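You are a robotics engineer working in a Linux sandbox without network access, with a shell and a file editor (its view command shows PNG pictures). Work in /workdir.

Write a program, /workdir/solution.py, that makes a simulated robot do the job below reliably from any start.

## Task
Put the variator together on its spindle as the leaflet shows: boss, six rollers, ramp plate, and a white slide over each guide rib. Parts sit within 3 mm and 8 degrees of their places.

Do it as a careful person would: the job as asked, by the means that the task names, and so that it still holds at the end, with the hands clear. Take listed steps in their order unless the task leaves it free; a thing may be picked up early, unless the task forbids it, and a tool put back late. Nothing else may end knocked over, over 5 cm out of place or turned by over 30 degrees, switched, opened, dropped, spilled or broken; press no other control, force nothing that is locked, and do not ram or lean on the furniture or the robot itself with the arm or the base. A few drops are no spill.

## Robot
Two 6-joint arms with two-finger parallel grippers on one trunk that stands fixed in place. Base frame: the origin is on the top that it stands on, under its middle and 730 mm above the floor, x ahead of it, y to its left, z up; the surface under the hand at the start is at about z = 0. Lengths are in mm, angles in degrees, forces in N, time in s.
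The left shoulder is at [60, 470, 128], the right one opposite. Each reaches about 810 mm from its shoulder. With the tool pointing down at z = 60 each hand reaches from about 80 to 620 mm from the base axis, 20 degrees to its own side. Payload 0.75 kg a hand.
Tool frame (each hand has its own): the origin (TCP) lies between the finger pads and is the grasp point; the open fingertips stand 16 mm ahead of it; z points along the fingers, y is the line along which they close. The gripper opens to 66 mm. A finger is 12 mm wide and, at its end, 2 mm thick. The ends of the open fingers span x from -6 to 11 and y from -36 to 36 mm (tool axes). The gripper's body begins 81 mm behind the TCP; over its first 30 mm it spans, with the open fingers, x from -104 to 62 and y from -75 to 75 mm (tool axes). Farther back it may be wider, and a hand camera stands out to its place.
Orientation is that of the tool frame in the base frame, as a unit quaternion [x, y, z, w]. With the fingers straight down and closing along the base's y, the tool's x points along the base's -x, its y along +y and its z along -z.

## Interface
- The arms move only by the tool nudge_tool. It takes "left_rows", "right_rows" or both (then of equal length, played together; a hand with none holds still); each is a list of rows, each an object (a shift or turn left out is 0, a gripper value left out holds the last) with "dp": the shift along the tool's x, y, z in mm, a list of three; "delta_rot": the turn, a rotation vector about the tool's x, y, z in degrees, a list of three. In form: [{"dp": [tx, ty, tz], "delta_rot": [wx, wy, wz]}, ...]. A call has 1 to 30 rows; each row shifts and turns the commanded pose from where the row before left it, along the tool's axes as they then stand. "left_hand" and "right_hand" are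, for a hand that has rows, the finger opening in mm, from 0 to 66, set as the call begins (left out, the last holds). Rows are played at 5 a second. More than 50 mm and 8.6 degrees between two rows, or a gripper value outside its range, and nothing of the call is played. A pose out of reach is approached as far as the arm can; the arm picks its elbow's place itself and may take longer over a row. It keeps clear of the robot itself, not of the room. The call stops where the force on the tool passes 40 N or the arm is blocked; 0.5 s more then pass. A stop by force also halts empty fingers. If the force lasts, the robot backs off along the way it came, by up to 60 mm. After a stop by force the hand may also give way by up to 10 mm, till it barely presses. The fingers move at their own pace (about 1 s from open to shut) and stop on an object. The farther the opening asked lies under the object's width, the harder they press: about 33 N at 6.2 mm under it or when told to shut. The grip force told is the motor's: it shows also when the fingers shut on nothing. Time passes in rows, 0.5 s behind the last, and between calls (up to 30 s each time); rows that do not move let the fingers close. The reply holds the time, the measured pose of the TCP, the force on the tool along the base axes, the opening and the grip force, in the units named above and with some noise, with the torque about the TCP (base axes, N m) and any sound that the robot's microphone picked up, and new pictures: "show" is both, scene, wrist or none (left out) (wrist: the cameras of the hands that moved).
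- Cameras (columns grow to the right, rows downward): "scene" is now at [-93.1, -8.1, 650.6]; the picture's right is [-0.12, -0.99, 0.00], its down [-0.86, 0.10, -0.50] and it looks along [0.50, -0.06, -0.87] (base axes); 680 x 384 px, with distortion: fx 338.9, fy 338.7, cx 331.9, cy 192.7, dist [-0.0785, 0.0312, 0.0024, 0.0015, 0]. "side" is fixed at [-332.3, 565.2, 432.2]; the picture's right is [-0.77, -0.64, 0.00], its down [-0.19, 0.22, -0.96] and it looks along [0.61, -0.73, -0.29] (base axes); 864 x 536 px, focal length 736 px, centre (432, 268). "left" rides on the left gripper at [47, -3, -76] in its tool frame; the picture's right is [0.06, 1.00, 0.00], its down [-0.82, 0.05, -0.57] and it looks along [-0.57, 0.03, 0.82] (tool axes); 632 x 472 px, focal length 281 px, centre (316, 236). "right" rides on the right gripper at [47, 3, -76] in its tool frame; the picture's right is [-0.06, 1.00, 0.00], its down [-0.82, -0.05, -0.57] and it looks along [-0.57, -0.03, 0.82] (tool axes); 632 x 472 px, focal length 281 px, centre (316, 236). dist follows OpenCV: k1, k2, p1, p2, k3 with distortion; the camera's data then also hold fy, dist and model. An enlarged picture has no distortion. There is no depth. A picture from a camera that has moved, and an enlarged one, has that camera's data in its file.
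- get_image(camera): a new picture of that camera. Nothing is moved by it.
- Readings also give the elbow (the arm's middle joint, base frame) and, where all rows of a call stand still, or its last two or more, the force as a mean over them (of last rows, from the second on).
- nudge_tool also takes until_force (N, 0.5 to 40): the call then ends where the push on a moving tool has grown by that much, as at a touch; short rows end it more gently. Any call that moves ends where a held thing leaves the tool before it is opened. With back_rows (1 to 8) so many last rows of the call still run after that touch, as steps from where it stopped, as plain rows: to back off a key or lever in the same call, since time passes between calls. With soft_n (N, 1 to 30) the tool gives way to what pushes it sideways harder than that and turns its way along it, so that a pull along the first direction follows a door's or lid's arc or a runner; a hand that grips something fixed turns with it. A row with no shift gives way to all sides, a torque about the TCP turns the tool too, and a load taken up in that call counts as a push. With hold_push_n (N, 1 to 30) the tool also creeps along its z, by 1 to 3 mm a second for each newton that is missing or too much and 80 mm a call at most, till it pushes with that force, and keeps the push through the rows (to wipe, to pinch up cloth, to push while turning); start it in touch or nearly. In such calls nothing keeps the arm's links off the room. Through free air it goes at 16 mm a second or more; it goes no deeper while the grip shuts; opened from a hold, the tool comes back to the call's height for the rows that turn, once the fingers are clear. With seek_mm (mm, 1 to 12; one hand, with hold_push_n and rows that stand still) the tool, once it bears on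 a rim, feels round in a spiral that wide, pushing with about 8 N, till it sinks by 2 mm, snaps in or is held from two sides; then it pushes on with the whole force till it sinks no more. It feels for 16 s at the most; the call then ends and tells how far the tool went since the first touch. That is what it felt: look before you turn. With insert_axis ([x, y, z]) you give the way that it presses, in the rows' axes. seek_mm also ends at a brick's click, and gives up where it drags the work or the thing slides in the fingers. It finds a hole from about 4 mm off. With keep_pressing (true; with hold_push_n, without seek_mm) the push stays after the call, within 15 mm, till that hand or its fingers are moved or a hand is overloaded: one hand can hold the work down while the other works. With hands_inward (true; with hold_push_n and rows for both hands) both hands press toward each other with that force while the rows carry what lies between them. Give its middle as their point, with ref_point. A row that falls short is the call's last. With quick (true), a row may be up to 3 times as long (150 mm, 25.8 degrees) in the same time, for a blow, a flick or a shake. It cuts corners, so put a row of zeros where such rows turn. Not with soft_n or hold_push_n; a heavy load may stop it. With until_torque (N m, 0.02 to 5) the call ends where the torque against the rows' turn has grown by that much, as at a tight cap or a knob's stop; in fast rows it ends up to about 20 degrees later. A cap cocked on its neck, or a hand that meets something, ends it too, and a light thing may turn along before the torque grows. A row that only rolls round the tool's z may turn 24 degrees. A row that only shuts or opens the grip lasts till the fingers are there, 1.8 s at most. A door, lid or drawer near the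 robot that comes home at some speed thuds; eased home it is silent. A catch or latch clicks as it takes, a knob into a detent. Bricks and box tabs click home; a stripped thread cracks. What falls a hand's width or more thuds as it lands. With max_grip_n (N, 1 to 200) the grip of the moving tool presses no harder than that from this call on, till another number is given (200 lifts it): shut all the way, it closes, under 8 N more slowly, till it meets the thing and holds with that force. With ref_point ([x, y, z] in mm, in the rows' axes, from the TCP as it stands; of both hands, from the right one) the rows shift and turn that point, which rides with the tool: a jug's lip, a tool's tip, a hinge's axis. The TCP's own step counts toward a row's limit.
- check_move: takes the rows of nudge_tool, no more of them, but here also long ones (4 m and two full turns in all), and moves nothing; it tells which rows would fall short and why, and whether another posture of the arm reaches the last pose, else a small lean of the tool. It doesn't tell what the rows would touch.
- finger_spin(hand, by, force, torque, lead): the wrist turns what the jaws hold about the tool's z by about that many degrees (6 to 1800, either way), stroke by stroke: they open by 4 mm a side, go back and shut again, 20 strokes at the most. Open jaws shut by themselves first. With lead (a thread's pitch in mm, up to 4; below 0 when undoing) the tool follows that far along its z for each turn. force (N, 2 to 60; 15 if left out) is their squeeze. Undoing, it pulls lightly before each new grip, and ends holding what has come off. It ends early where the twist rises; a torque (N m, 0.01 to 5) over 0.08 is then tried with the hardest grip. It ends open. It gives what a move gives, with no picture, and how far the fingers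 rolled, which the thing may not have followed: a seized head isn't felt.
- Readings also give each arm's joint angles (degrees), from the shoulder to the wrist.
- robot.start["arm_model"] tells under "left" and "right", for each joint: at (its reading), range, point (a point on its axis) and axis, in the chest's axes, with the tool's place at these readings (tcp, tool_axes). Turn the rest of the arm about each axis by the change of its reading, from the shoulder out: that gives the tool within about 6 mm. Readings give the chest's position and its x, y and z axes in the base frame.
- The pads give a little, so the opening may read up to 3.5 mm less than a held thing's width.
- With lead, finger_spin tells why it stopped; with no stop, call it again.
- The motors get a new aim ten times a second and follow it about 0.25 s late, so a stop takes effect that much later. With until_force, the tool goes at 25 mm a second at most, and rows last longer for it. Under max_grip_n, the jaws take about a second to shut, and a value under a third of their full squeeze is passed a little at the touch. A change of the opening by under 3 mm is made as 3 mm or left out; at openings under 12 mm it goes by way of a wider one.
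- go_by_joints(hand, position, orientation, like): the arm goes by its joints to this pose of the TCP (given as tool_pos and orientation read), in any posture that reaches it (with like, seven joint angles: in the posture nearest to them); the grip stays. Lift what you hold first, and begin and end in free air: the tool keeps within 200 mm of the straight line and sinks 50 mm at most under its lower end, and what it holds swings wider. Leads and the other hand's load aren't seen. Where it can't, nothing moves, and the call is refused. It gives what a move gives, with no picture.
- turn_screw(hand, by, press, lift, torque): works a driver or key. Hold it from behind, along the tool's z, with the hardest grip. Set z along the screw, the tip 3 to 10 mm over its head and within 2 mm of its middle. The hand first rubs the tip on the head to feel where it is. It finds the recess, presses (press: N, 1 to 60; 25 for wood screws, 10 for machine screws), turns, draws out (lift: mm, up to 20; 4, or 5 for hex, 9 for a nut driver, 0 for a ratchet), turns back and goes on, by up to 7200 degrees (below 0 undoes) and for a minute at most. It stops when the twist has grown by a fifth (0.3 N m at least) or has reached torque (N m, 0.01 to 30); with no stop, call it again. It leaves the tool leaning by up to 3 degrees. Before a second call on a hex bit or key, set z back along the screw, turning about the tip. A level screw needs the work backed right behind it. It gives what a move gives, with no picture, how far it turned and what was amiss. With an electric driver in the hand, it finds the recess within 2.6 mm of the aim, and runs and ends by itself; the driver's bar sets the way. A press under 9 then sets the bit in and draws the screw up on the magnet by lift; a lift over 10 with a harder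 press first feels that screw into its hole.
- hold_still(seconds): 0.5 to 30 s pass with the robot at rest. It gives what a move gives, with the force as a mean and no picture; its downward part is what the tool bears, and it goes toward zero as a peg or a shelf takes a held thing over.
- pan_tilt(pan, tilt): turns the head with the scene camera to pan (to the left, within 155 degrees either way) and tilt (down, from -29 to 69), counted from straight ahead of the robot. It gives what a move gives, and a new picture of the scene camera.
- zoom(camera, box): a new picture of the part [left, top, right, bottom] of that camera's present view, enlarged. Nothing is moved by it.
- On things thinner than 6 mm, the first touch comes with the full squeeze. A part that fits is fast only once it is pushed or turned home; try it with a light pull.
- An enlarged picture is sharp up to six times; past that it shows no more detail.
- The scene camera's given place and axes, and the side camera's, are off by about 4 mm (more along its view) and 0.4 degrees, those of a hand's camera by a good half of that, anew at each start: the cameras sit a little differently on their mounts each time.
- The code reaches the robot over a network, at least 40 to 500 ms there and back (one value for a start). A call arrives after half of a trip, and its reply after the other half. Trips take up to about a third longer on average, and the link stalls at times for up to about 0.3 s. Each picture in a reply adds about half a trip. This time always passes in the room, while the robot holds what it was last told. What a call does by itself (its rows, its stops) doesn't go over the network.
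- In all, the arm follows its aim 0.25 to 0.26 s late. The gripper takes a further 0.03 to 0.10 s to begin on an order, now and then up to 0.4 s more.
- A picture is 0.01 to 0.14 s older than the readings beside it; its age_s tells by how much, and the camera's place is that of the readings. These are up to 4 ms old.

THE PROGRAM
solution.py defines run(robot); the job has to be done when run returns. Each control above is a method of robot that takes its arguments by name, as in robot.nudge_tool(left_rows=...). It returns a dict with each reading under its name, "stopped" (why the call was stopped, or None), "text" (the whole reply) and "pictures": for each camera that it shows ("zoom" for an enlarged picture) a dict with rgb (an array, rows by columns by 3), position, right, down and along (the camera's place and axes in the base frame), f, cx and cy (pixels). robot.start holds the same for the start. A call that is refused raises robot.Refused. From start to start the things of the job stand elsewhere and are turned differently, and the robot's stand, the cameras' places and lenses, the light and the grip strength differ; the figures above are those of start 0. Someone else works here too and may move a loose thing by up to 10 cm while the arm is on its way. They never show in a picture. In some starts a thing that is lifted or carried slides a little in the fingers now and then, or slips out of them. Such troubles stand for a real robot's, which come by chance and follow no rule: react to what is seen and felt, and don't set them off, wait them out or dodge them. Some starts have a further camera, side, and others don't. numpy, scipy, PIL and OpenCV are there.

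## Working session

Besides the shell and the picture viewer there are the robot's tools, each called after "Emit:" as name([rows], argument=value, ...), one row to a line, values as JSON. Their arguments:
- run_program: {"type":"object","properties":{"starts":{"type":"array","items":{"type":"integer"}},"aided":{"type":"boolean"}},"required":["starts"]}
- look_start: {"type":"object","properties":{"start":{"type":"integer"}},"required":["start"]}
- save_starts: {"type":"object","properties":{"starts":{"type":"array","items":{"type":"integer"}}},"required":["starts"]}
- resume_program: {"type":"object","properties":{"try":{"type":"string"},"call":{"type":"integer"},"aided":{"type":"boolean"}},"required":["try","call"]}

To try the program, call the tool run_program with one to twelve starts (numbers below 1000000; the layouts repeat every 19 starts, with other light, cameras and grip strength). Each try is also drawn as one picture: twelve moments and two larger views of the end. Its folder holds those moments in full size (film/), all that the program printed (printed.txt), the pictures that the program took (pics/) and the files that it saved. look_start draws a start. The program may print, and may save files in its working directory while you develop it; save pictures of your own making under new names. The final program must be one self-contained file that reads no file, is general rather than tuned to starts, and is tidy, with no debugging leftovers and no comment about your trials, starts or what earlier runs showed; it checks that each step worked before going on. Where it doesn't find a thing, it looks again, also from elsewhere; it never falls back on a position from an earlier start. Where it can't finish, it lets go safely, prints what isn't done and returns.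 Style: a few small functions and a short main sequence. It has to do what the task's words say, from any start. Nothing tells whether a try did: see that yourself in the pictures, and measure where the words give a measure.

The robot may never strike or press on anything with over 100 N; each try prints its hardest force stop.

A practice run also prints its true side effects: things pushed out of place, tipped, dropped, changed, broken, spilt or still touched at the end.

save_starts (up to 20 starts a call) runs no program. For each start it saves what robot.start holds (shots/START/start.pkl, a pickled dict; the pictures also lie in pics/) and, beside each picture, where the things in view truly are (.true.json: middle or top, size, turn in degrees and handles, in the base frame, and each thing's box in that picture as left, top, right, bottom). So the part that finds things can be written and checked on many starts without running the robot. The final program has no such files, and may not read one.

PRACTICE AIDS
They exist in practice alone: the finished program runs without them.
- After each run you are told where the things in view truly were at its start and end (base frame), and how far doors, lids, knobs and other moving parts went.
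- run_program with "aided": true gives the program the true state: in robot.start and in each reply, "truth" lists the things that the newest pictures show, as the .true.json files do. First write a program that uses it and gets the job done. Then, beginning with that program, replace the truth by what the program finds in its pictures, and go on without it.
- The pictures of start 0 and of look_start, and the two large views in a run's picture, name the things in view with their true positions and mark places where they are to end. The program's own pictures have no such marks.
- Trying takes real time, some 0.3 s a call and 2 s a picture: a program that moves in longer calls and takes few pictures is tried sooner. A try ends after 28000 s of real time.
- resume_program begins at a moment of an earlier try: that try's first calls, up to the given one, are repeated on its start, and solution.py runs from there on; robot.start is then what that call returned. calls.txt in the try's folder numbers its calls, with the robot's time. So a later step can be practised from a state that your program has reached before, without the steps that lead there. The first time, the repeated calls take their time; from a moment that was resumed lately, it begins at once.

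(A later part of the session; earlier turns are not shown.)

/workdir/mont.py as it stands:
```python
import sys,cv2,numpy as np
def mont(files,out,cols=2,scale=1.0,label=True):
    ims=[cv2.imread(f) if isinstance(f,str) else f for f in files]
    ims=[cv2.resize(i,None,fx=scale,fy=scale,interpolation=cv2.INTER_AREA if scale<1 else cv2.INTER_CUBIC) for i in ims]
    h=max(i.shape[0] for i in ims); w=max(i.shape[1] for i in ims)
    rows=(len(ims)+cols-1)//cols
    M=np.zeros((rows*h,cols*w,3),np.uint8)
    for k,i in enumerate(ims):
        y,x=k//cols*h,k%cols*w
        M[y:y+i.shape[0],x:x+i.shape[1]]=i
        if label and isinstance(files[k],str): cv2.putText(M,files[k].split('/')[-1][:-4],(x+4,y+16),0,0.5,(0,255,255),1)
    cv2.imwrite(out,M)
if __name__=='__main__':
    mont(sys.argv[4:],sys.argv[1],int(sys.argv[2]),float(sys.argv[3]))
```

```bash
cd /workdir && cat src/g_bench.py src/h_skills.py dev.py exp.py
```

```text
# ------------------------------------------------------------ the work bench

class Bench:
    """The robot, its arms and cameras, and what is known of the pulley and the fitted parts."""

    def __init__(self, robot):
        self.robot, self.scene = robot, Camera(robot, 'scene')
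        self.right, self.left = self.arms = [Arm(robot, side) for side in SIGN]
        self.head, self.head_flaw, self.pulley = None, np.eye(4), None
        self.fitted, self.decoys = {}, []

    def things(self):
        return [(PULLEY, self.pulley)] + [(kind.shape, T) for (kind, _), T in self.fitted.items()]

    def free_seats(self, kind):
        return {k: self.pulley @ seat for k, seat in enumerate(kind.seats) if (kind, k) not in self.fitted}

    def park(self):
        for arm in self.arms:
            home = tool_pose((280, -390 * SIGN[arm.side], 270), 0)
            if norm(gap(arm.tool, home)[:3]) > 60:
                arm.travel(home)

    def turn_head(self, pan, tilt):
        if self.head is None or self.head[0] != (pan, tilt):
            self.head = (pan, tilt), camera_pose(self.robot.pan_tilt(pan=pan, tilt=tilt)['pictures']['scene'])

    def look(self, point, span):
        blockers = self.things() if self.pulley is not None else []
        return self.scene.view(self.head[1] @ self.head_flaw, point, span, blockers)

    def overview(self, pan=-8, tilt=60):
        self.park()
        self.turn_head(pan, tilt)
        return self.look(apply(self.head[1], (0, 0, 750)), 600)


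def find_pulley(bench):
    """Find the pulley, and true up the scene camera by its known height and level."""
    for pan, tilt in ((-8, 60), (-30, 55), (20, 55)):
        for point in pulley_hints(bench.overview(pan, tilt)):
            view = bench.look(point, 190)
            fit = locate(view, PULLEY, [pose(point) @ turn('z', a) for a in range(0, 120, 6)], 35,
                         (40, 40, 20, 2, 2, 10))
            if fit.score > 0.58:
                middle = view.point(view.pixels(fit.pose[:3, 3]), RIM_HEIGHT)
                bench.pulley = pose(middle) @ turn('z', heading(fit.pose[:, 0]))
                bench.head_flaw = inv(view.camera) @ bench.pulley @ inv(fit.pose) @ view.camera
                return
    raise Trouble('the pulley is nowhere to be seen')


def viewpoint(point, yaw, lean, distance):
    """A tool pose whose camera sees the point past the fingers, from that distance."""
    return tool_pose(point, yaw, lean) @ shift(0.2 * distance - 47, 0, 76 - distance)


def sight_pulley(bench, arm, view):
    """Calibrate the arm on a view of the pulley; tells how far it lay from where it was expected."""
    guesses, radius = [bench.pulley], 4
    if len(arm.sightings) < 3:
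        off = (-4, 0, 4) if not arm.sightings else (-1.5, 1.5)
        guesses = [moved(bench.pulley, np.r_[0, 0, 5, turns]) for turns in itertools.product(off, repeat=3)]
        radius = 45
    fit = locate(view, PULLEY, guesses, radius, (30, 30, 30, 10, 10, 10), keep=8)
    fit = refine(view, PULLEY, fit.pose, fit.pose, (30, 30, 30, 10, 10, 10))
    if fit.score < 0.58:
        return np.inf
    arm.learn(view, fit.pose, bench.pulley)
    return norm(gap(fit.pose, bench.pulley)[:3])


def calibrate(bench, arm):
    """Look at the pulley from several sides until the arm knows its flaws."""
    outward = heading(bench.pulley[:3, 3] - shoulder(arm.side))
    wanted = len(arm.sightings) + 5
    for yaw, lean, distance in ((0, 20, 210), (100, 0, 180), (140, -20, 170), (-100, -20, 170),
                                (0, 45, 190), (-40, 35, 200), (40, 35, 200), (0, 35, 280),
                                (-60, 30, 250), (60, 30, 250), (0, 0, 170), (-140, 0, 170)):
        T = viewpoint(bench.pulley[:3, 3], outward + yaw, lean, distance)
        if len(arm.sightings) < wanted and arm.leeway(T) > 3:
            arm.travel(T)
            arm.grip(66)
            sight_pulley(bench, arm, arm.look(bench.pulley[:3, 3], 175, bench.things()[1:]))
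    if len(arm.sightings) < 3:
        raise Trouble(f'the {arm.side} hand camera does not find the pulley')


def loose_parts(bench, kind, overview):
    """The parts of this kind that the scene camera shows on the table, one by one."""
    for point in hints(overview, kind):
        if not any(k is kind and norm(point - p) < 4 for k, p in bench.decoys):
            score, part = recognise(bench.look(point, 170 if kind is PLATE else 80), kind, point)
            if score > 0.48:
                yield part
            else:
                bench.decoys.append((kind, point))


# ------------------------------------------------------------------ handling

def sight_part(bench, arm, part):
    """The part as the hand camera sees it from close by."""
    kind, spread = part.kind, max(part.kind.sizes)
    view = arm.look(part.pose[:3, 3], 150 if kind is PLATE else 3 * spread + 30, bench.things())
    guesses = [moved(part.pose, np.array([0, 0, z, 0, 0, yaw])) for z in (0, -6, 6) for yaw in (0, -8, 8)]
    fit = locate(view, kind.shape, guesses, 18, (20, 20, 3, 1, 1, 15))
    if likeness(view, kind, fit) < 0.42:
        raise Trouble(f'the {kind.name} is not where it was')
    yaw = 0 if is_round(kind, part.rest) else yaw_between(kind, part.pose, fit.pose)
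    return part._replace(pose=moved(part.pose, np.r_[gap(part.pose, fit.pose)[:3], 0, 0, yaw]))


def check_hold(arm, kind, width):
    if not width - 4 < arm.width < width + 1.5:
        raise Trouble(f'the {kind.name} is not in the fingers')


def pick(bench, part, grip):
    """Take a part and lift it; gives its pose in the tool's frame."""
    arm, T, held = grip.arm, grip.tool, inv(grip.tool) @ part.pose
    arm.travel(behind(T))
    for _ in range(3):
        arm.move(T @ shift(z=-45), opening=grip.width + GRIP_GAP)
        part = sight_part(bench, arm, part)
        T, planned = part.pose @ inv(held), T
        if norm(gap(T, planned)[:3]) < 8:
            break
    arm.move(T @ shift(z=-20), 40)
    if arm.settle(T, 1.2, 25) > 3:
        raise Trouble(f'the fingers do not get down to the {part.kind.name}')
    held = inv(arm.tool) @ part.pose
    arm.grip(0)
    check_hold(arm, part.kind, grip.width)
    away = (part.pose - bench.pulley)[:3, 3] * (1, 1, 0)
    overhang = max(0, 62 + np.abs(np.vstack(part.kind.shape.corners)[:, :2]).max() - norm(away))
    T = pose(away / norm(away) * overhang) @ T
    arm.move(raised(T, 8), 30)
    arm.move(behind(T), 90)
    check_hold(arm, part.kind, grip.width)
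    return held


def sight_held(arm, view, kind, held):
    """The held part's pose in the tool's frame, as the hand camera sees it."""
    middle = pose(held[:3, 3])
    guesses = [arm.tool @ middle @ turn('y', swing) @ shift(z=z) @ inv(middle) @ held
               for swing in (0, -8, 8) for z in (0, 3)]
    fit = locate(view, kind.shape, guesses, 5, (3, 1, 2, 1, 8, 3), arm.tool[:3, :3])
    if fit.score < 0.4:
        raise Trouble(f'the {kind.name} is not seen in the fingers')
    return inv(arm.tool) @ fit.pose


def let_go(arm, width):
    arm.grip(width + RELEASE_GAP)
    arm.move(arm.tool @ shift(z=-20), 30)
    arm.move(above(arm.tool) if arm.leeway(above(arm.tool)) > 1 else behind(arm.tool), 90)


def set_down(arm, kind, held, width, target):
    """Put the held part on the mat."""
    T = target @ inv(held)
    arm.travel(behind(T))
    check_hold(arm, kind, width)
    arm.move(raised(T, 15))
    arm.move(raised(T, -1), 15, free=False)
    let_go(arm, width)


def insert(bench, kind, held, drop):
    """Bring the held part over its seat, line it up by sight, and lower it in."""
    arm = bench.right
    over = raised(drop.target, kind.entry + 8)
    arm.travel(above(over @ inv(held)) if over[2, 3] < SWING_HEIGHT - 20 else raised(over @ inv(held), 15))
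    check_hold(arm, kind, kind.width)
    arm.move(over @ inv(held))
    view = arm.look((arm.tool @ held)[:3, 3], 130)
    held = sight_held(arm, view, kind, held)
    view.blockers += bench.things()[1:] + [(kind.shape, arm.tool @ held)]
    sight_pulley(bench, arm, view)
    T = drop.target @ inv(held)
    arm.settle(raised(T, kind.entry + 2), 0.4, 8)
    for height in np.linspace(kind.entry - 4, kind.drop, 5):
        arm.move(raised(T, height), 8, free=False)
    let_go(arm, kind.width)
    bench.fitted[kind, drop.seat] = drop.target


def next_move(bench, kind):
    """The best way to bring one more part of this kind on."""
    overview, options = bench.overview(), []
    for part in loose_parts(bench, kind, overview):
        obstacles = Obstacles(overview, bench.things(), [(kind.shape, part.pose)])
        for cost, grip, drop in plans(part, bench.arms, bench.free_seats(kind), obstacles)[:6]:
            if grip.arm.allows(behind(grip.tool), grip.tool):
                options.append((cost, part, grip, drop))
                break
        if options and (options[-1][0] < 25 or len(kind.seats) == 1):
            break
    if not options:
        raise Trouble(f'no {kind.name} is seen that can be taken')
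    return min(options, key=lambda option: option[0])[1:]


def advance(bench, kind):
    part, grip, drop = next_move(bench, kind)
    if not grip.arm.sightings:
        return calibrate(bench, grip.arm)
    held = pick(bench, part, grip)
    if drop.seat is None:
        set_down(grip.arm, kind, held, grip.width, drop.target)
    else:
        insert(bench, kind, held, drop)


# ---- development helpers (not part of the final program)
import pickle, json, time
np.set_printoptions(precision=2, suppress=True, linewidth=170)
def draw(view, shape, T, sc=2, im=None, col=(0,255,255), crop=False):
    if im is None: im=cv2.resize(view.rgb[:,:,::-1],None,fx=sc,fy=sc,interpolation=cv2.INTER_CUBIC)
    e=view.visible(shape,T)
    if len(e)==0: return im
    uv,n=view.trace(e,T); off,w=nearest_edges(view,uv,n,1)
    for p,ww in zip(uv,w): cv2.circle(im,tuple(int(x) for x in (((p+.5)*sc-.5)*16).round()),16,col if ww>.3 else (0,0,255),-1,cv2.LINE_AA,4)
    if crop:
        a=((uv.min(0)-15)*sc).astype(int).clip(0); b=((uv.max(0)+15)*sc).astype(int); im=im[a[1]:b[1],a[0]:b[0]]
    return im
def loadpic(path):
    j=json.load(open(path[:-4]+'.json')); j={k:(np.array(v) if isinstance(v,list) else v) for k,v in j.items()}
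    j['rgb']=cv2.imread(path)[:,:,::-1].copy(); return j
def loadview(path):
    p=loadpic(path); return View(p,camera_pose(p))
def slim(v): return dict(pic=dict(rgb=cv2.imencode('.png',v.rgb)[1],f=v.f,cx=v.centre[0]+.5,cy=v.centre[1]+.5),camera=v.camera,balance=v.balance)
def fat(d,blockers=()):
    p=dict(d['pic']); p['rgb']=cv2.imdecode(p['rgb'],1); return View(p,d['camera'],blockers,d['balance'])
KINDS={k.name:k for k in (BOSS,ROLLER,PLATE,SLIDE)}
TRUE={'variator boss':'boss','roller weight':'roller','ramp plate':'ramp plate','plate slide':'slide'}
def truth(start):
    import glob
    out={}
    for f in glob.glob(f'shots/{start%19}/pics/*.true.json'):
        for t in json.load(open(f))['things']:
            if t['name'] in TRUE: out[tuple(np.round(np.array(t['centre'][:2])/4))]=(TRUE[t['name']],np.array(t['centre']),t['yaw'])
    return list(out.values())
import os
CLOCK=[0]; SHOT=[0]
def say(*a): print(f'{CLOCK[0]:6.1f}',*a)
def trace():
    g=globals()
    def wrapf(owner,name,after):
        f=getattr(owner,name) if owner else g[name]
        def w(*a,**k):
            try: r=f(*a,**k)
            except Trouble as e:
                if not getattr(e,'told',0): say('  !!',name,e); e.told=1
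                raise
            after(r,*a,**k); return r
        if owner: setattr(owner,name,w)
        else: g[name]=w
    def snap(name,view,items):
        im=None
        for sh,T in items: im=draw(view,sh,T,1,im)
        SHOT[0]+=1; cv2.imwrite(f'{SHOT[0]:03d}_{name}.jpg',im); return SHOT[0]
    def note(r,s,reply): CLOCK[0]=reply['time']; s.F=np.array(reply[s.side+'_wrist_force']); s.last=reply
    wrapf(Arm,'note',note)
    wrapf(Arm,'move',lambda r,s,goal,speed=60,free=True,**k:say('    move',speed,goal[:3,3].round(1),'off',gap(goal,s.tool),'F',s.F,'w',s.width))
    def loc(r,view,shape,guesses,*a,**k):
        LAST[:]=[view,shape,r,guesses[0]]
    LAST=[]; wrapf(None,'locate',loc)
    def fitted(name):
        def f(r,*a,**k):
            view,shape,fit,guess=LAST; say(' ',name,'#',snap(name,view,[(shape,fit.pose)]),f'{fit.score:.2f}','gap',gap(guess,fit.pose),*([untwist(r)] if name=='sight_held' else [r] if name=='sight_pulley' else []))
        return f
    for n in ('sight_part','sight_held','sight_pulley'): wrapf(None,n,fitted(n))
    wrapf(None,'recognise',lambda r,view,kind,p:say('  recognise',kind.name,f'{r[0]:.2f}',r[1].pose[:3,3].round(),'rest',r[1].rest))
    wrapf(None,'next_move',lambda r,b,kind:say('PLAN',kind.name,r[0].pose[:3,3].round(),'rest',r[0].rest,r[1].arm.side,f'yaw {heading(-r[1].tool[:,0]):.0f} lean {lean_of(r[1].tool):.0f} w {r[1].width} cost {r[1].cost:.1f} -> seat {r[2].seat}',r[2].target[:3,3].round(),f'lean {lean_of(r[2].target@inv(r[0].pose)@r[1].tool):.0f} cost {r[2].cost:.1f}'))
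    wrapf(None,'calibrate',lambda r,b,arm:say('CAL',arm.side,len(arm.sightings),arm.flaws,'pulley',b.pulley[:3,3]))
def run(robot):
    trace()
    bench=Bench(robot); find_pulley(bench); calibrate(bench,bench.right)
    for k in range(3):
        if bench.free_seats(BOSS): advance(bench,BOSS)
    for k in range(2): advance(bench,ROLLER)
    bench.park(); bench.look(bench.pulley[:3,3],150)
```

Emit:
run_program(starts=[29])

```text
start 29: the program crashed; ended at 135 s after 99 calls; force stops 0; side effects: none; picture: runs/014_start29/film.png
truly, at the start (base frame, mm): variator boss middle [180.0, -128.0, 19.0], turned -97.0 degrees; ramp plate middle [441.0, -357.0, 7.0], turned 107.0 degrees; roller weight middle [322.0, 31.0, 9.0], turned -162.0 degrees; roller weight middle [482.0, -162.0, 9.0], turned -14.0 degrees; roller weight middle [480.0, 15.0, 9.0], turned 100.0 degrees; roller weight middle [240.0, 8.0, 9.0], turned -124.0 degrees; roller weight middle [181.0, 51.0, 9.0], turned 45.0 degrees; roller weight middle [487.0, -71.0, 9.0], turned -17.0 degrees; plate slide middle [205.0, -89.0, 8.0], turned -119.0 degrees; plate slide middle [439.0, -37.0, 8.0], turned -3.0 degrees; plate slide middle [407.0, -26.0, 8.0], turned 90.0 degrees; new float middle [272.0, 135.0, 11.0], turned -90.0 degrees; cracked float middle [427.0, 230.0, 11.0], turned -90.0 degrees; roller holder middle [292.0, -245.0, 5.0], turned -90.0 degrees; leaflet middle [621.0, -190.0, 133.0], turned -90.0 degrees; leaflet middle [621.0, 260.0, 133.0], turned -90.0 degrees
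truly, at the end (base frame, mm): variator boss middle [337.0, -70.0, 39.0], turned 94.0 degrees; ramp plate middle [441.0, -357.0, 7.0], turned 107.0 degrees; roller weight middle [322.0, 31.0, 9.0], turned -162.0 degrees; roller weight middle [482.0, -162.0, 9.0], turned -14.0 degrees; roller weight middle [480.0, 15.0, 9.0], turned 100.0 degrees; roller weight middle [349.0, -48.0, 43.0], turned -120.0 degrees; roller weight middle [181.0, 51.0, 9.0], turned 45.0 degrees; roller weight middle [487.0, -71.0, 9.0], turned -17.0 degrees; plate slide middle [205.0, -89.0, 8.0], turned -119.0 degrees; plate slide middle [439.0, -37.0, 8.0], turned -3.0 degrees; plate slide middle [407.0, -26.0, 8.0], turned 90.0 degrees; new float middle [272.0, 135.0, 11.0], turned -90.0 degrees; cracked float middle [427.0, 230.0, 11.0], turned -90.0 degrees; float bowl middle [282.0, 430.0, 22.0], turned -90.0 degrees; jet baffle middle [267.0, 360.0, 5.0], turned -90.0 degrees; bowl nut middle [327.0, 365.0, 7.0], turned -90.0 degrees
[-4.9 -5.2 -0.6] w 13.0
 105.8     move 3 [348.8 -44.9  64.7] off [-1.07 -0.76 -0.88 -0.25  0.42  0.11] F [-1.4 -1.1  1.9] w 13.0
 107.3     move 8 [348.8 -44.9  58.7] off [ 0.18  0.01  1.81  0.02  0.18 -0.18] F [1.2 0.3 2.2] w 13.0
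 108.5     move 8 [348.8 -44.9  58.4] off [ 0.08 -0.49  1.05 -0.09  0.12 -0.09] F [-0.2  0.4  1.1] w 13.0
 109.7     move 8 [348.8 -44.9  58.2] off [ 0.08 -0.49  1.   -0.09  0.11  0.06] F [-0.1  0.   1.4] w 13.0
 110.9     move 8 [348.8 -44.9  57.9] off [ 0.08 -0.2   0.44 -0.19  0.05  0.05] F [-0.8 -1.2  2.3] w 13.0
 112.0     move 8 [348.8 -44.9  57.7] off [-0.   -0.13  0.88  0.08 -0.16 -0.47] F [ 4.5  7.5 -0.9] w 13.0
 114.8     move 30 [347.3 -47.   78.6] off [-0.01  0.74  1.57  0.07  0.19 -0.03] F [-0.6  1.1 -3.3] w 18.0
 116.3     move 90 [347.3 -46.2 138. ] off [-0.5  -0.31  0.57 -0.05  0.03 -0.13] F [ 0.6  1.4 -2.5] w 18.0
 118.1   recognise roller 0.61 [316.  32.   9.] rest 0
 118.1 PLAN roller [316.  32.   9.] rest 0 right yaw -161 lean -10 w 14 cost 2.6 -> seat 5 [360. -68.  38.] lean -15 cost 7.5
 123.8     move 60 [303.2  28.   66.5] off [-0.96  0.56  1.22 -0.1   0.2   0.02] F [0.5 1.8 2.5] w 22.0
 123.8   sight_part # 15 0.69 gap [ 2.84  0.5  -4.43 -0.   -0.   -0.27]
 125.6     move 40 [310.2  29.9  37.5] off [-0.49 -0.82 -0.01  0.28 -0.01  0.14] F [0.  1.4 1.6] w 22.0
 127.3     move 25 [313.5  31.   17.8] off [-0.89 -0.94 -1.91 -0.21  0.12 -0.09] F [-2.5 -2.4  1.2] w 22.0
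 128.9     move 3 [313.5  31.   17.8] off [ 1.54  0.55  2.38  0.32 -0.26 -0.05] F [ 1.4  2.2 -1.9] w 22.0
 130.7     move 3 [313.5  31.   17.8] off [ 0.04 -0.85 -2.21  0.05 -0.08  0.03] F [-0.3 -0.6  2. ] w 22.0
 132.3     move 3 [313.5  31.   17.8] off [-0.39 -2.24 -3.62 -0.44  0.08 -0.  ] F [-2.6 -6.2  0.2] w 22.0
 134.7     move 3 [313.5  31.   17.8] off [ 0.01  1.49  2.93  0.25  0.19 -0.02] F [ 3.9  8.1 -1.9] w 22.0
Traceback (most recent call last):
  File "solution.py", line 1151, in run
    for k in range(2): advance(bench,ROLLER)
                       ~~~~~~~^^^^^^^^^^^^^^
  File "solution.py", line 1077, in advance
    held = pick(bench, part, grip)
  File "solution.py", line 998, in pick
    raise Trouble(f'the fingers do not get down to the {part.kind.name}')
<run_path>.Trouble: the fingers do not get down to the roller
```

```bash
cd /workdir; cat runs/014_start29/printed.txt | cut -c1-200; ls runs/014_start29
```

```text
   8.5   sight_pulley # 1 0.71 gap [ 9.68  1.23 -1.47  2.56  2.48  4.4 ] 10.382545929443959
  12.8   sight_pulley # 2 0.42 gap [-5.08 -2.29 -2.99  2.08  1.51  0.75] inf
  16.1   sight_pulley # 3 0.45 gap [-7.77 -3.77  0.79  1.49  1.12  1.53] inf
  21.4   sight_pulley # 4 0.46 gap [-0.24 -7.18  0.35  1.6   1.92  1.56] inf
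  25.1   sight_pulley # 5 0.75 gap [ 1.39 -3.01 -3.55  1.57  1.44  1.62] 3.6191536988144763
  29.7   sight_pulley # 6 0.75 gap [ 0.14 -0.95 -5.1   1.4   1.4   1.37] 0.9677193885387826
  33.5   sight_pulley # 7 0.75 gap [ 0.33  0.65  0.82  0.2   0.01 -0.01] 1.0938371137035392
  36.8   sight_pulley # 8 0.73 gap [ 0.05  0.41 -0.17  0.12 -0.03  0.05] 0.4416906099751119
  36.8 CAL right 5 [ 1.12 -2.32 -5.19  0.11  0.   -0.11 -0.21 -0.01 -0.11  2.25  0.03 -0.46  0.91 -1.71 -4.8   0.1  -0.1  -0.08] pulley [334.79 -68.43  44.5 ]
  39.0   recognise boss 0.51 [294. -42.  12.] rest 1
  39.0   recognise boss 0.58 [ 175. -126.   19.] rest 0
  39.0 PLAN boss [ 175. -126.   19.] rest 0 right yaw 90 lean 0 w 24 cost 0.7 -> seat 0 [335. -68.  30.] lean 0 cost 3.3
  43.8     move 60 [ 175.1 -122.3   89. ] off [ 0.24  1.77  1.92  0.34 -0.18  0.18] F [0.6 0.7 3. ] w 32.0
  43.8   sight_part # 9 0.64 gap [ 2.36 -2.75 -1.61 -0.2  -0.18 -8.  ]
  45.6     move 40 [ 177.5 -125.1   62.4] off [ 0.09 -0.09 -0.07  0.09  0.13  0.16] F [-0.7  1.   2.4] w 32.0
  47.2     move 25 [ 177.5 -125.1   42.4] off [ 0.65  0.15  0.69  0.21 -0.25 -0.45] F [0.1 0.8 1.4] w 32.0
  49.7     move 30 [ 177.5 -125.1   50.4] off [ 0.81  0.44  2.88  0.22 -0.38 -0.07] F [-0.2 -0.8 -4.2] w 23.0
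  51.5     move 90 [ 177.5 -125.1  138. ] off [-1.33 -1.84 -1.16  0.07  0.09  0.16] F [ 0.5 -0.4 -5.2] w 23.0
  55.3     move 60 [335.1 -71.9 129.7] off [ 0.54 -0.24 -3.03 -0.32  0.3   0.19] F [4.6 5.  0.2] w 23.0
  55.3   sight_held # 10 0.51 gap [-0.02 -0.94 -0.56 -0.83 -0.64 -0.  ] [   2.65    0.47   26.24 -126.74  127.71   -1.57]
  55.3   sight_pulley # 11 0.80 gap [ 0.06 -0.23 -0.59  0.13  0.18  0.19] 0.6309865963304064
  56.8     move 8 [335.4 -71.4 124.2] off [-0.72  0.58 -2.77 -0.28  0.03  0.06] F [ 4.2  8.1 -0.9] w 23.0
  58.5     move 3 [335.4 -71.4 124.2] off [0.89 0.31 3.29 0.29 0.17 0.09] F [ 3.   4.3 -0.6] w 23.0
  60.5     move 3 [335.4 -71.4 124.2] off [-1.02 -1.39  1.37  0.12  0.16  0.07] F [ 1.9  3.2 -2. ] w 23.0
  62.0     move 3 [335.4 -71.4 124.2] off [-0.41 -0.91 -1.97 -0.19 -0.04 -0.1 ] F [-1.2 -3.   0.1] w 23.0
  63.6     move 3 [335.4 -71.4 124.2] off [ 0.69  0.49 -3.27 -0.28  0.03 -0.1 ] F [-4.1 -6.  -3.4] w 23.0
  64.8     move 8 [335.4 -71.4 118.2] off [ 0.31  0.69  2.05  0.06 -0.09 -0.12] F [5.1 8.1 0.4] w 23.0
  67.5     move 8 [335.4 -71.4 105.6] off [-0.02  0.51  1.4   0.11  0.14 -0.04] F [0.7 0.8 1.5] w 23.0
  70.1     move 8 [335.4 -71.4  93. ] off [ 0.14  1.28  1.6   0.04 -0.12  0.04] F [1.4 0.6 1.5] w 23.0
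  72.7     move 8 [335.4 -71.4  80.3] off [ 0.15  0.79  2.06  0.43 -0.01 -0.05] F [0.8 1.8 0.7] w 23.0
  75.4     move 8 [335.4 -71.4  67.7] off [ 0.12  0.97  1.46  0.09 -0.06  0.04] F [-0.2  0.1  0.9] w 23.0
  78.2     move 30 [335.6 -70.6  88.9] off [ 0.33  0.52  0.7   0.2  -0.12  0.12] F [ 1.   0.9 -3. ] w 28.1
  79.5     move 90 [336.  -70.1 138. ] off [-1.06 -0.31  0.05  0.12 -0.02  0.06] F [-0.1  0.2 -2.1] w 28.1
  81.7   recognise roller 0.66 [235.  10.   9.] rest 0
  81.7 PLAN roller [235.  10.   9.] rest 0 right yaw 54 lean 0 w 14 cost 1.4 -> seat 0 [347. -46.  38.] lean 15 cost 7.5
  86.7     move 60 [237.2  12.3  68. ] off [-0.37  1.62  2.32  0.4  -0.01 -0.01] F [1.5 1.7 1.7] w 22.0
  86.7   sight_part # 12 0.64 gap [ 2.49 -0.68 -3.67  0.35  0.48  2.76]
  88.5     move 40 [239.6  11.7  39.3] off [ 0.44 -0.94 -0.34 -0.07 -0.09  0.03] F [0.1 1.6 2.7] w 22.0
  90.0     move 25 [239.6  11.7  19.3] off [ 0.15  0.07 -0.24 -0.24 -0.07 -0.07] F [1.4 0.5 1.6] w 22.0
  92.7     move 30 [239.6  11.7  27.3] off [-0.28  0.98 -0.8   0.08  0.1   0.12] F [ 0.3  3.9 -2.5] w 13.0
  94.8     move 90 [239.6  11.7 138. ] off [ 0.86  0.43 -0.81  0.02 -0.1   0.16] F [-1.1  0.8 -3.9] w 13.0
  98.0     move 60 [347.4 -46.7  71. ] off [-0.85  0.31  1.46  0.14  0.02 -0.04] F [-0.8  1.3  1.7] w 13.0
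  98.0   sight_held # 13 0.56 gap [-0.35 -0.21  0.14  6.81 -4.27  0.66] [   3.7     0.33   13.54    9.69  123.31 -123.47]
  98.0   sight_pulley # 14 0.66 gap [ 0.12  0.37  0.25 -0.1  -0.03  0.04] 0.4636155089939763
 100.3     move 8 [348.8 -44.9  64.7] off [-0.97 -0.48 -1.6  -0.29  0.28 -0.16] F [-3.  -4.9 -0.8] w 13.0
 101.9     move 3 [348.8 -44.9  64.7] off [ 0.15  1.01  1.12  0.23  0.05 -0.15] F [ 0.2  1.2 -2.4] w 13.0
 103.2     move 3 [348.8 -44.9  64.7] off [ 0.95  0.08  1.07  0.19 -0.38 -0.03] F [ 3.1  6.4 -0.9] w 13.0
 104.6     move 3 [348.8 -44.9  64.7] off [ 0.04  0.51  0.7   0.13 -0.03  0.09] F [-4.9 -5.2 -0.6] w 13.0
 105.8     move 3 [348.8 -44.9  64.7] off [-1.07 -0.76 -0.88 -0.25  0.42  0.11] F [-1.4 -1.1  1.9] w 13.0
 107.3     move 8 [348.8 -44.9  58.7] off [ 0.18  0.01  1.81  0.02  0.18 -0.18] F [1.2 0.3 2.2] w 13.0
 108.5     move 8 [348.8 -44.9  58.4] off [ 0.08 -0.49  1.05 -0.09  0.12 -0.09] F [-0.2  0.4  1.1] w 13.0
 109.7     move 8 [348.8 -44.9  58.2] off [ 0.08 -0.49  1.   -0.09  0.11  0.06] F [-0.1  0.   1.4] w 13.0
 110.9     move 8 [348.8 -44.9  57.9] off [ 0.08 -0.2   0.44 -0.19  0.05  0.05] F [-0.8 -1.2  2.3] w 13.0
 112.0     move 8 [348.8 -44.9  57.7] off [-0.   -0.13  0.88  0.08 -0.16 -0.47] F [ 4.5  7.5 -0.9] w 13.0
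 114.8     move 30 [347.3 -47.   78.6] off [-0.01  0.74  1.57  0.07  0.19 -0.03] F [-0.6  1.1 -3.3] w 18.0
 116.3     move 90 [347.3 -46.2 138. ] off [-0.5  -0.31  0.57 -0.05  0.03 -0.13] F [ 0.6  1.4 -2.5] w 18.0
 118.1   recognise roller 0.61 [316.  32.   9.] rest 0
 118.1 PLAN roller [316.  32.   9.] rest 0 right yaw -161 lean -10 w 14 cost 2.6 -> seat 5 [360. -68.  38.] lean -15 cost 7.5
 123.8     move 60 [303.2  28.   66.5] off [-0.96  0.56  1.22 -0.1   0.2   0.02] F [0.5 1.8 2.5] w 22.0
 123.8   sight_part # 15 0.69 gap [ 2.84  0.5  -4.43 -0.   -0.   -0.27]
 125.6     move 40 [310.2  29.9  37.5] off [-0.49 -0.82 -0.01  0.28 -0.01  0.14] F [0.  1.4 1.6] w 22.0
 127.3     move 25 [313.5  31.   17.8] off [-0.89 -0.94 -1.91 -0.21  0.12 -0.09] F [-2.5 -2.4  1.2] w 22.0
 128.9     move 3 [313.5  31.   17.8] off [ 1.54  0.55  2.38  0.32 -0.26 -0.05] F [ 1.4  2.2 -1.9] w 22.0
 130.7     move 3 [313.5  31.   17.8] off [ 0.04 -0.85 -2.21  0.05 -0.08  0.03] F [-0.3 -0.6  2. ] w 22.0
 132.3     move 3 [313.5  31.   17.8] off [-0.39 -2.24 -3.62 -0.44  0.08 -0.  ] F [-2.6 -6.2  0.2] w 22.0
 134.7     move 3 [313.5  31.   17.8] off [ 0.01  1.49  2.93  0.25  0.19 -0.02] F [ 3.9  8.1 -1.9] w 22.0
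Traceback (most recent call last):
  File "solution.py", line 1151, in run
    for k in range(2): advance(bench,ROLLER)
                       ~~~~~~~^^^^^^^^^^^^^^
  File "solution.py", line 1077, in advance
    held = pick(bench, part, grip)
  File "solution.py", line 998, in pick
    raise Trouble(f'the fingers do not get down to the {part.kind.name}')
<run_path>.Trouble: the fingers do not get down to the roller
001_sight_pulley.jpg
002_sight_pulley.jpg
003_sight_pulley.jpg
004_sight_pulley.jpg
005_sight_pulley.jpg
006_sight_pulley.jpg
007_sight_pulley.jpg
008_sight_pulley.jpg
009_sight_part.jpg
010_sight_held.jpg
011_sight_pulley.jpg
012_sight_part.jpg
013_sight_held.jpg
014_sight_pulley.jpg
015_sight_part.jpg
calls.txt
film
film.png
pics
printed.txt
solution.py
```

View /workdir/runs/014_start29/film.png

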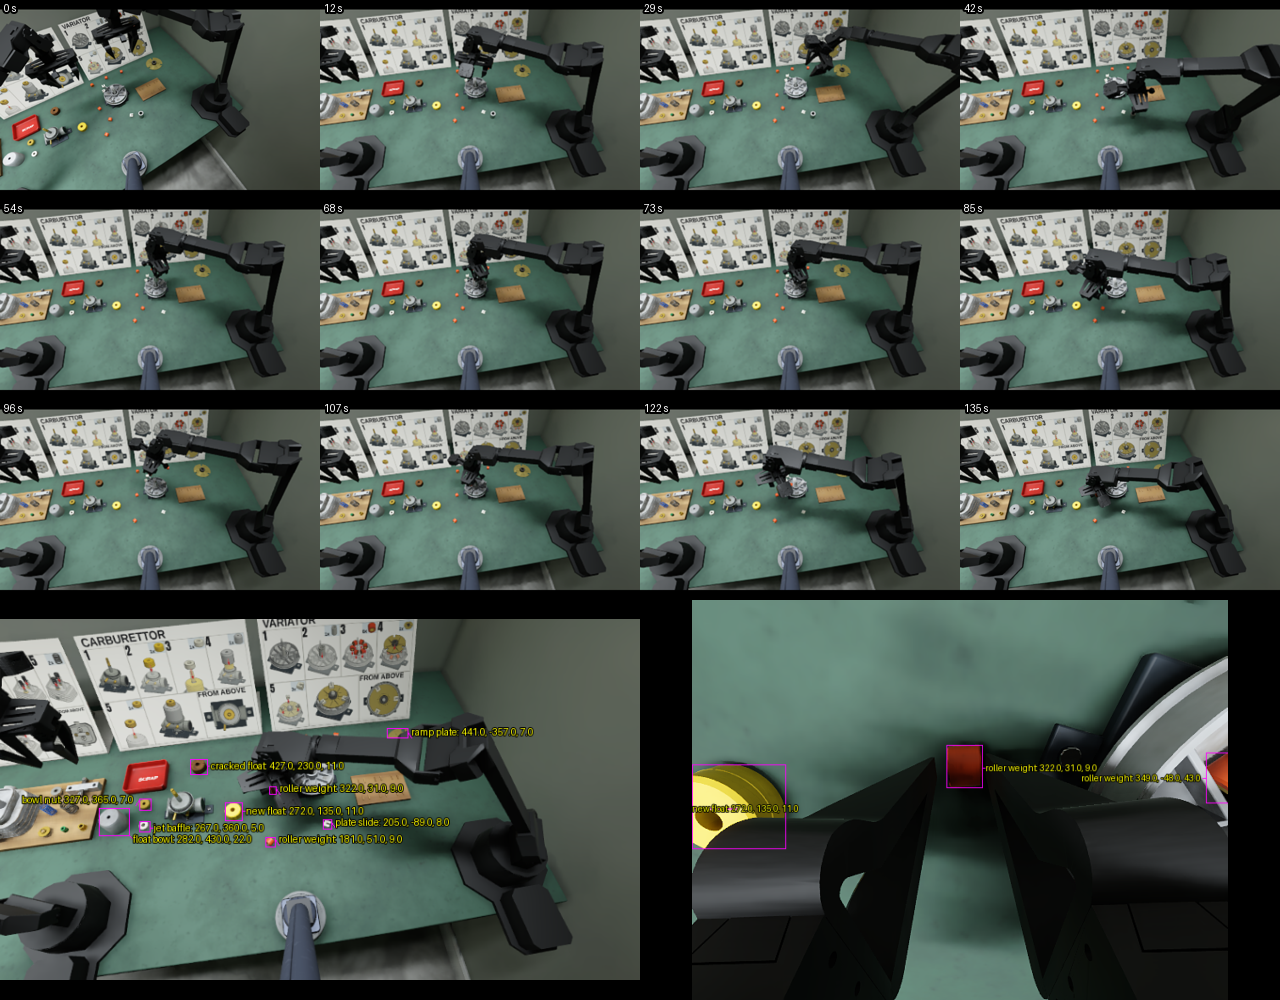

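```bash
cd /workdir && python3 mont.py v/a.png 3 0.75 runs/014_start29/{002,009,010,011,013,014}_*.jpg; sed -n 1,200p runs/008*/solution.py | tail -45; head -c 7000 runs/008*/printed.txt
```

```text
            eye=inv(T)[:3,3]; idx,uv,nrm,off,w=match(v,sh,T,sig,masks[i]); P=sh.pts(eye)[0][idx]; J=np.zeros((len(idx),n))
            for j,s2 in enumerate(shs): J[:,j]=((v.px(app(T,s2.pts(eye)[0][idx]))-uv)*nrm).sum(1)/.01
            if i not in fixed:
                for j,e in enumerate(np.eye(6)): J[:,len(free)+6*i+j]=((v.px(app(T@twist(e*.01),P))-uv)*nrm).sum(1)/.01
            A+=J.T@(J*w[:,None]); b+=J.T@(w*off); rs.append(w.mean())
        x=np.linalg.solve(A,b)
        for j,k in enumerate(free): d[k]+=x[j]
        for i in range(len(views)): Ts[i]=Ts[i]@twist(x[len(free)+6*i:][:6])
    print(np.array(rs)); print({k:round(float(v),2) for k,v in d.items()})
LINK=199.7
def fk(side,q):
    s=1 if side=='right' else -1
    return pose([60,-470*s,128])@rot('z',s*q[0])@rot('y',q[1])@pose([60,0,300])@rot('y',q[2]-90)@pose([300,0,0])@rot('x',s*q[3])@rot('y',q[4])@rot('x',s*q[5])@pose([LINK,0,0])@rot('y',90)
def jac(side,q):
    Ti=inv(fk(side,q)); return np.stack([untwist(Ti@fk(side,q+e*.01))/.01 for e in np.eye(6)],1)
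def ikn(side,T,q):
    q=np.array(q,float)
    for i in range(20):
        e=untwist(inv(fk(side,q))@T)
        if np.abs(e).max()<1e-4: break
        d=np.linalg.solve(jac(side,q),e); q+=d*min(1,20/np.abs(d).max())
    return q
def run(robot):
    A=Arm(robot,'right'); S=robot.start['pictures']
    def J(p,R,**k):
        r=robot.go_by_joints(hand='right',position=list(map(float,p)),orientation=Rot.from_matrix(R).as_quat().tolist(),**k)
        A.cp=np.array(p,float); A.cR=R; A.read(r)
    J([340,-100,170],Rz(53)@DOWN); A.go([340,-100,120])
    R=Rz(53)
    rec={}
    def step(tag,d,n=1,**k):
        p=A.cp+R@np.array(d,float); r=robot.nudge_tool(right_rows=A.rows(p,A.cR,n=n)+[{'dp':[0,0,0]}]*0,**k); A.cp=p; A.read(r); 
        rec.setdefault(tag,[]).append(np.r_[R.T@A.cp,R.T@A.p,R.T@A.F,r['time']])
    for i in range(15): step('zero',[0,0,0])
    for i in range(30): step('t.05',[0,.05,0])
    for i in range(30): step('t.2',[0,.2,0])
    for i in range(30): step('t-.2',[0,-.2,0])
    for i in range(30): step('r.2',[.2,0,0])
    for i in range(30): step('r-.2',[-.2,0,0])
    for i in range(20): step('z-1',[0,0,-1])
    step('up',[0,0,60],2); step('up',[0,0,-30])
    for i in range(12): step('z-3',[0,0,-3])
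    step('up',[0,0,60],2); step('up',[0,0,-30])
    for i in range(12): step('z-3uf',[0,0,-3],n=3,until_force=10)
    pickle.dump(rec,open('rec.pkl','wb'))
 right t 2.5 cmd [ 340. -100.  120.] err [-1.6 -0.2 -3.5] rot [-0.56  0.62  0.08] F [-0.8  1.6  1.6] w 66.0 
```

View /workdir/v/a.png

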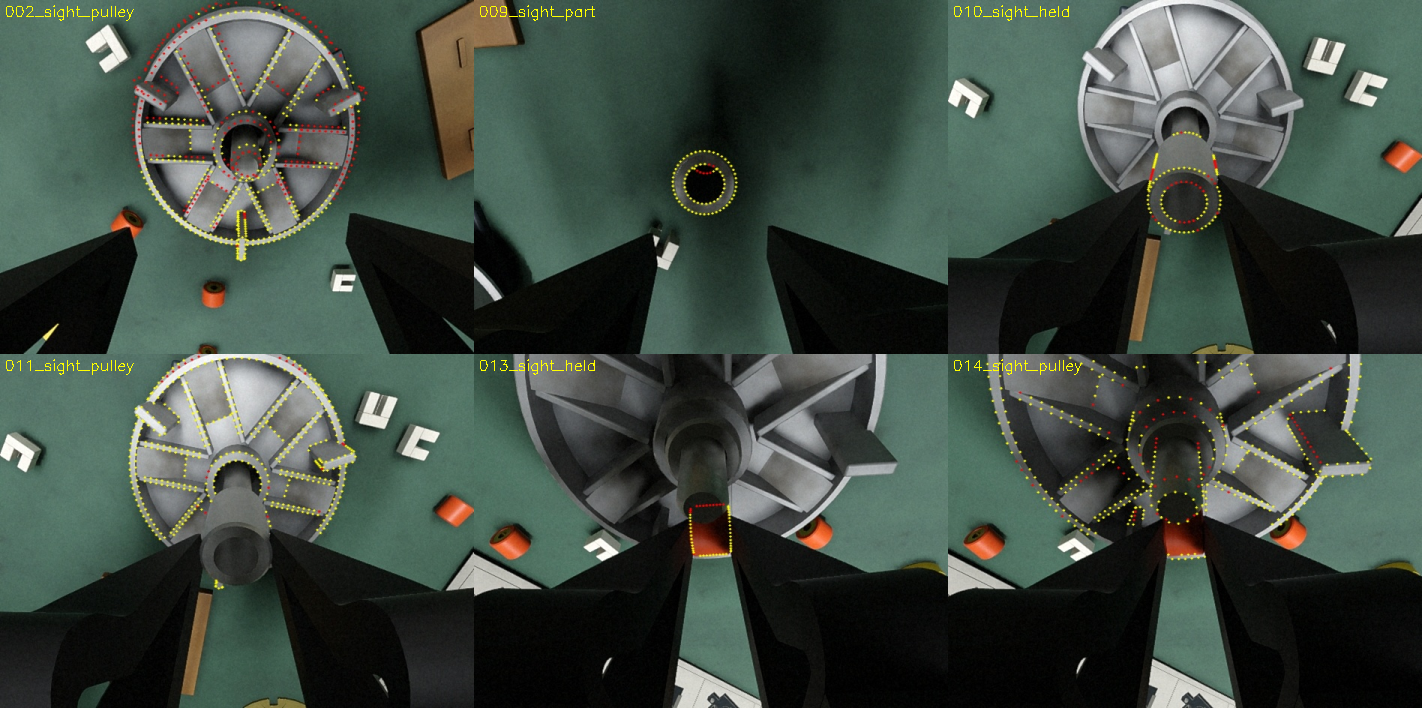

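```bash
cd /workdir && python3 -c "
import pickle,numpy as np,glob
np.set_printoptions(precision=2,suppress=True,linewidth=200)
r=pickle.load(open(glob.glob('runs/008*/rec.pkl')[0],'rb'))
for k,v in r.items():
    v=np.array(v); print(k)
    if k in('up',): continue
    for j,n in enumerate('rtz'): print('  ',n,(v[:,3+j]-v[0,3+j]).round(1)[:30])
"

```

```text
zero
   r [ 0.  -0.1 -0.1 -0.3 -0.4 -0.4 -0.5 -0.6 -0.7 -0.7 -0.7 -0.7 -0.7 -0.8 -0.8]
   t [ 0.   0.   0.   0.1  0.1  0.1 -0.  -0.1 -0.1 -0.1 -0.2 -0.3 -0.3 -0.3 -0.3]
   z [ 0.  -0.2 -0.4 -0.3 -0.4 -0.6 -0.8 -1.2 -1.4 -1.5 -1.6 -1.5 -1.6 -1.7 -1.8]
t.05
   r [ 0.  -0.1 -0.  -0.  -0.1 -0.1 -0.1 -0.1 -0.1 -0.2 -0.1 -0.1 -0.1 -0.1 -0.1 -0.2 -0.2 -0.2 -0.2 -0.2 -0.2 -0.2 -0.2 -0.2 -0.2 -0.2 -0.2 -0.2 -0.2 -0.2]
   t [ 0.  -0.1 -0.1 -0.1 -0.2 -0.2 -0.2 -0.2 -0.2 -0.3 -0.3 -0.3 -0.3 -0.3 -0.3 -0.4 -0.4 -0.4 -0.1 -0.1 -0.1 -0.1 -0.1 -0.2 -0.2 -0.2 -0.2 -0.3 -0.3 -0.3]
   z [ 0.  -0.1 -0.5 -0.6 -0.7 -0.8 -0.9 -0.9 -1.  -1.2 -1.3 -1.3 -1.4 -1.5 -1.5 -1.6 -1.6 -1.7 -1.6 -1.6 -1.7 -1.7 -1.8 -1.8 -1.8 -1.9 -1.9 -2.  -2.  -2. ]
t.2
   r [ 0.   0.  -0.1 -0.2 -0.1 -0.1  0.   0.   0.1  0.1  0.1  0.1  0.1  0.2  0.1  0.1  0.1  0.1 -0.1 -0.1 -0.   0.  -0.   0.1  0.1  0.2  0.2  0.2  0.2  0.2]
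   t [ 0.   0.  -0.1 -0.1 -0.1 -0.1  0.   0.   0.6  0.6  0.6  0.6  0.6  0.6  1.2  1.2  1.2  1.2  1.6  2.1  2.5  2.6  2.7  3.5  3.5  4.1  4.1  4.3  4.3  4.3]
   z [ 0.   0.  -0.1 -0.1 -0.1  0.   0.   0.1  0.1  0.1  0.1  0.1  0.1  0.2  0.2  0.2  0.2  0.2  0.   0.1  0.1  0.1  0.1  0.2  0.2  0.2  0.1  0.   0.   0. ]
t-.2
   r [ 0.   0.   0.  -0.1 -0.1 -0.1 -0.1 -0.1 -0.1 -0.1 -0.1 -0.1  0.   0.1  0.1  0.1  0.1  0.  -0.   0.   0.  -0.1 -0.  -0.1 -0.1  0.1  0.1  0.1 -0.2 -0.2]
   t [ 0.   0.   0.   0.1  0.1  0.1  0.1  0.1  0.1  0.1  0.1  0.1  0.   0.1 -0.5 -0.5 -0.6 -1.2 -1.3 -1.9 -1.9 -1.7 -2.3 -2.3 -2.3 -2.7 -2.7 -2.7 -3.4 -3.4]
   z [ 0.   0.   0.  -0.1 -0.1 -0.1 -0.1 -0.2 -0.2 -0.2 -0.2 -0.2 -0.2 -0.1 -0.1 -0.2 -0.2 -0.1 -0.1 -0.1 -0.1  0.   0.   0.   0.  -0.1 -0.2 -0.2  0.   0. ]
r.2
   r [ 0.   0.   0.  -0.  -0.   0.   0.1  0.3  0.5  1.2  1.2  1.4  1.5  1.5  1.6  1.6  1.7  2.6  2.7  2.9  2.9  3.7  3.8  3.9  4.5  4.6  4.7  4.7  5.1  5.2]
   t [ 0.   0.   0.  -0.1 -0.1 -0.2 -0.2 -0.3 -0.3 -0.2 -0.3 -0.3 -0.3 -0.4 -0.4 -0.5 -0.5 -0.5 -0.5 -0.5 -0.6 -0.6 -0.5 -0.6 -0.5 -0.6 -0.6 -0.6 -0.6 -0.6]
   z [0.  0.  0.  0.  0.  0.  0.  0.3 0.4 0.8 0.9 0.9 1.  1.  1.  1.  1.1 1.5 1.5 1.5 1.6 1.3 1.4 1.4 1.6 1.6 1.7 1.7 2.  2. ]
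r-.2
   r [ 0.   0.4  0.5  0.5  0.5  0.5  0.5  0.4  0.3 -0.  -0.2 -0.9 -1.  -1.1 -1.1 -1.2 -1.2 -1.3 -1.3 -2.6 -2.6 -3.1 -3.1 -3.2 -3.3 -3.4 -3.9 -4.1 -4.1 -4.2]
   t [ 0.  -0.2 -0.1 -0.2 -0.2 -0.2 -0.3 -0.2 -0.3 -0.1 -0.2 -0.1 -0.1 -0.1 -0.1 -0.1 -0.1 -0.1 -0.1 -0.2 -0.2 -0.2 -0.2 -0.3 -0.2 -0.3 -0.3 -0.3 -0.3 -0.4]
   z [ 0.   0.   0.  -0.1 -0.1 -0.2 -0.3 -0.4 -0.5 -0.5 -0.7 -1.7 -1.7 -1.8 -1.9 -1.9 -2.  -2.1 -2.1 -3.7 -3.7 -4.2 -4.2 -4.2 -4.3 -4.3 -5.1 -5.3 -5.3 -5.3]
z-1
   r [ 0.  -0.2 -0.5 -0.3 -0.3  0.2  0.4  0.6  0.3  0.1  0.6  0.4  0.6  1.1  0.9  0.5  0.2  0.1  0.2  0.4]
   t [ 0.  -0.1  0.1 -0.1 -0.1 -0.1  0.  -0.1  0.1  0.2  0.2 -0.1 -0.  -0.1  0.  -0.2 -0.1 -0.   0.  -0.2]
   z [  0.   -1.1  -1.8  -2.6  -2.6  -2.6  -2.6  -3.1  -4.5  -5.1  -5.1  -5.8  -5.9  -6.1  -7.6  -8.4  -9.5 -10.7 -10.8 -11.3]
up
z-3
   r [0.  0.5 0.7 1.2 1.9 0.9 1.6 1.5 1.8 1.7 1.7 2.5]
   t [0.  0.3 0.  0.1 0.1 0.  0.1 0.3 0.1 0.3 0.3 0.4]
   z [  0.   -1.9  -3.   -4.4  -7.2 -10.4 -13.  -15.9 -18.7 -21.9 -24.4 -27.2]
z-3uf
   r [ 0.  -0.9 -0.2 -0.2 -0.2 -0.4 -0.1  0.1  0.3  0.5  0.4 -0.4]
   t [ 0.  -0.2 -0.1 -0.1  0.1  0.1 -0.1 -0.2  0.2  0.1  0.1  0.1]
   z [  0.   -3.1  -4.5  -6.   -8.  -11.6 -14.1 -17.4 -20.5 -22.9 -25.5 -29.3]
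```

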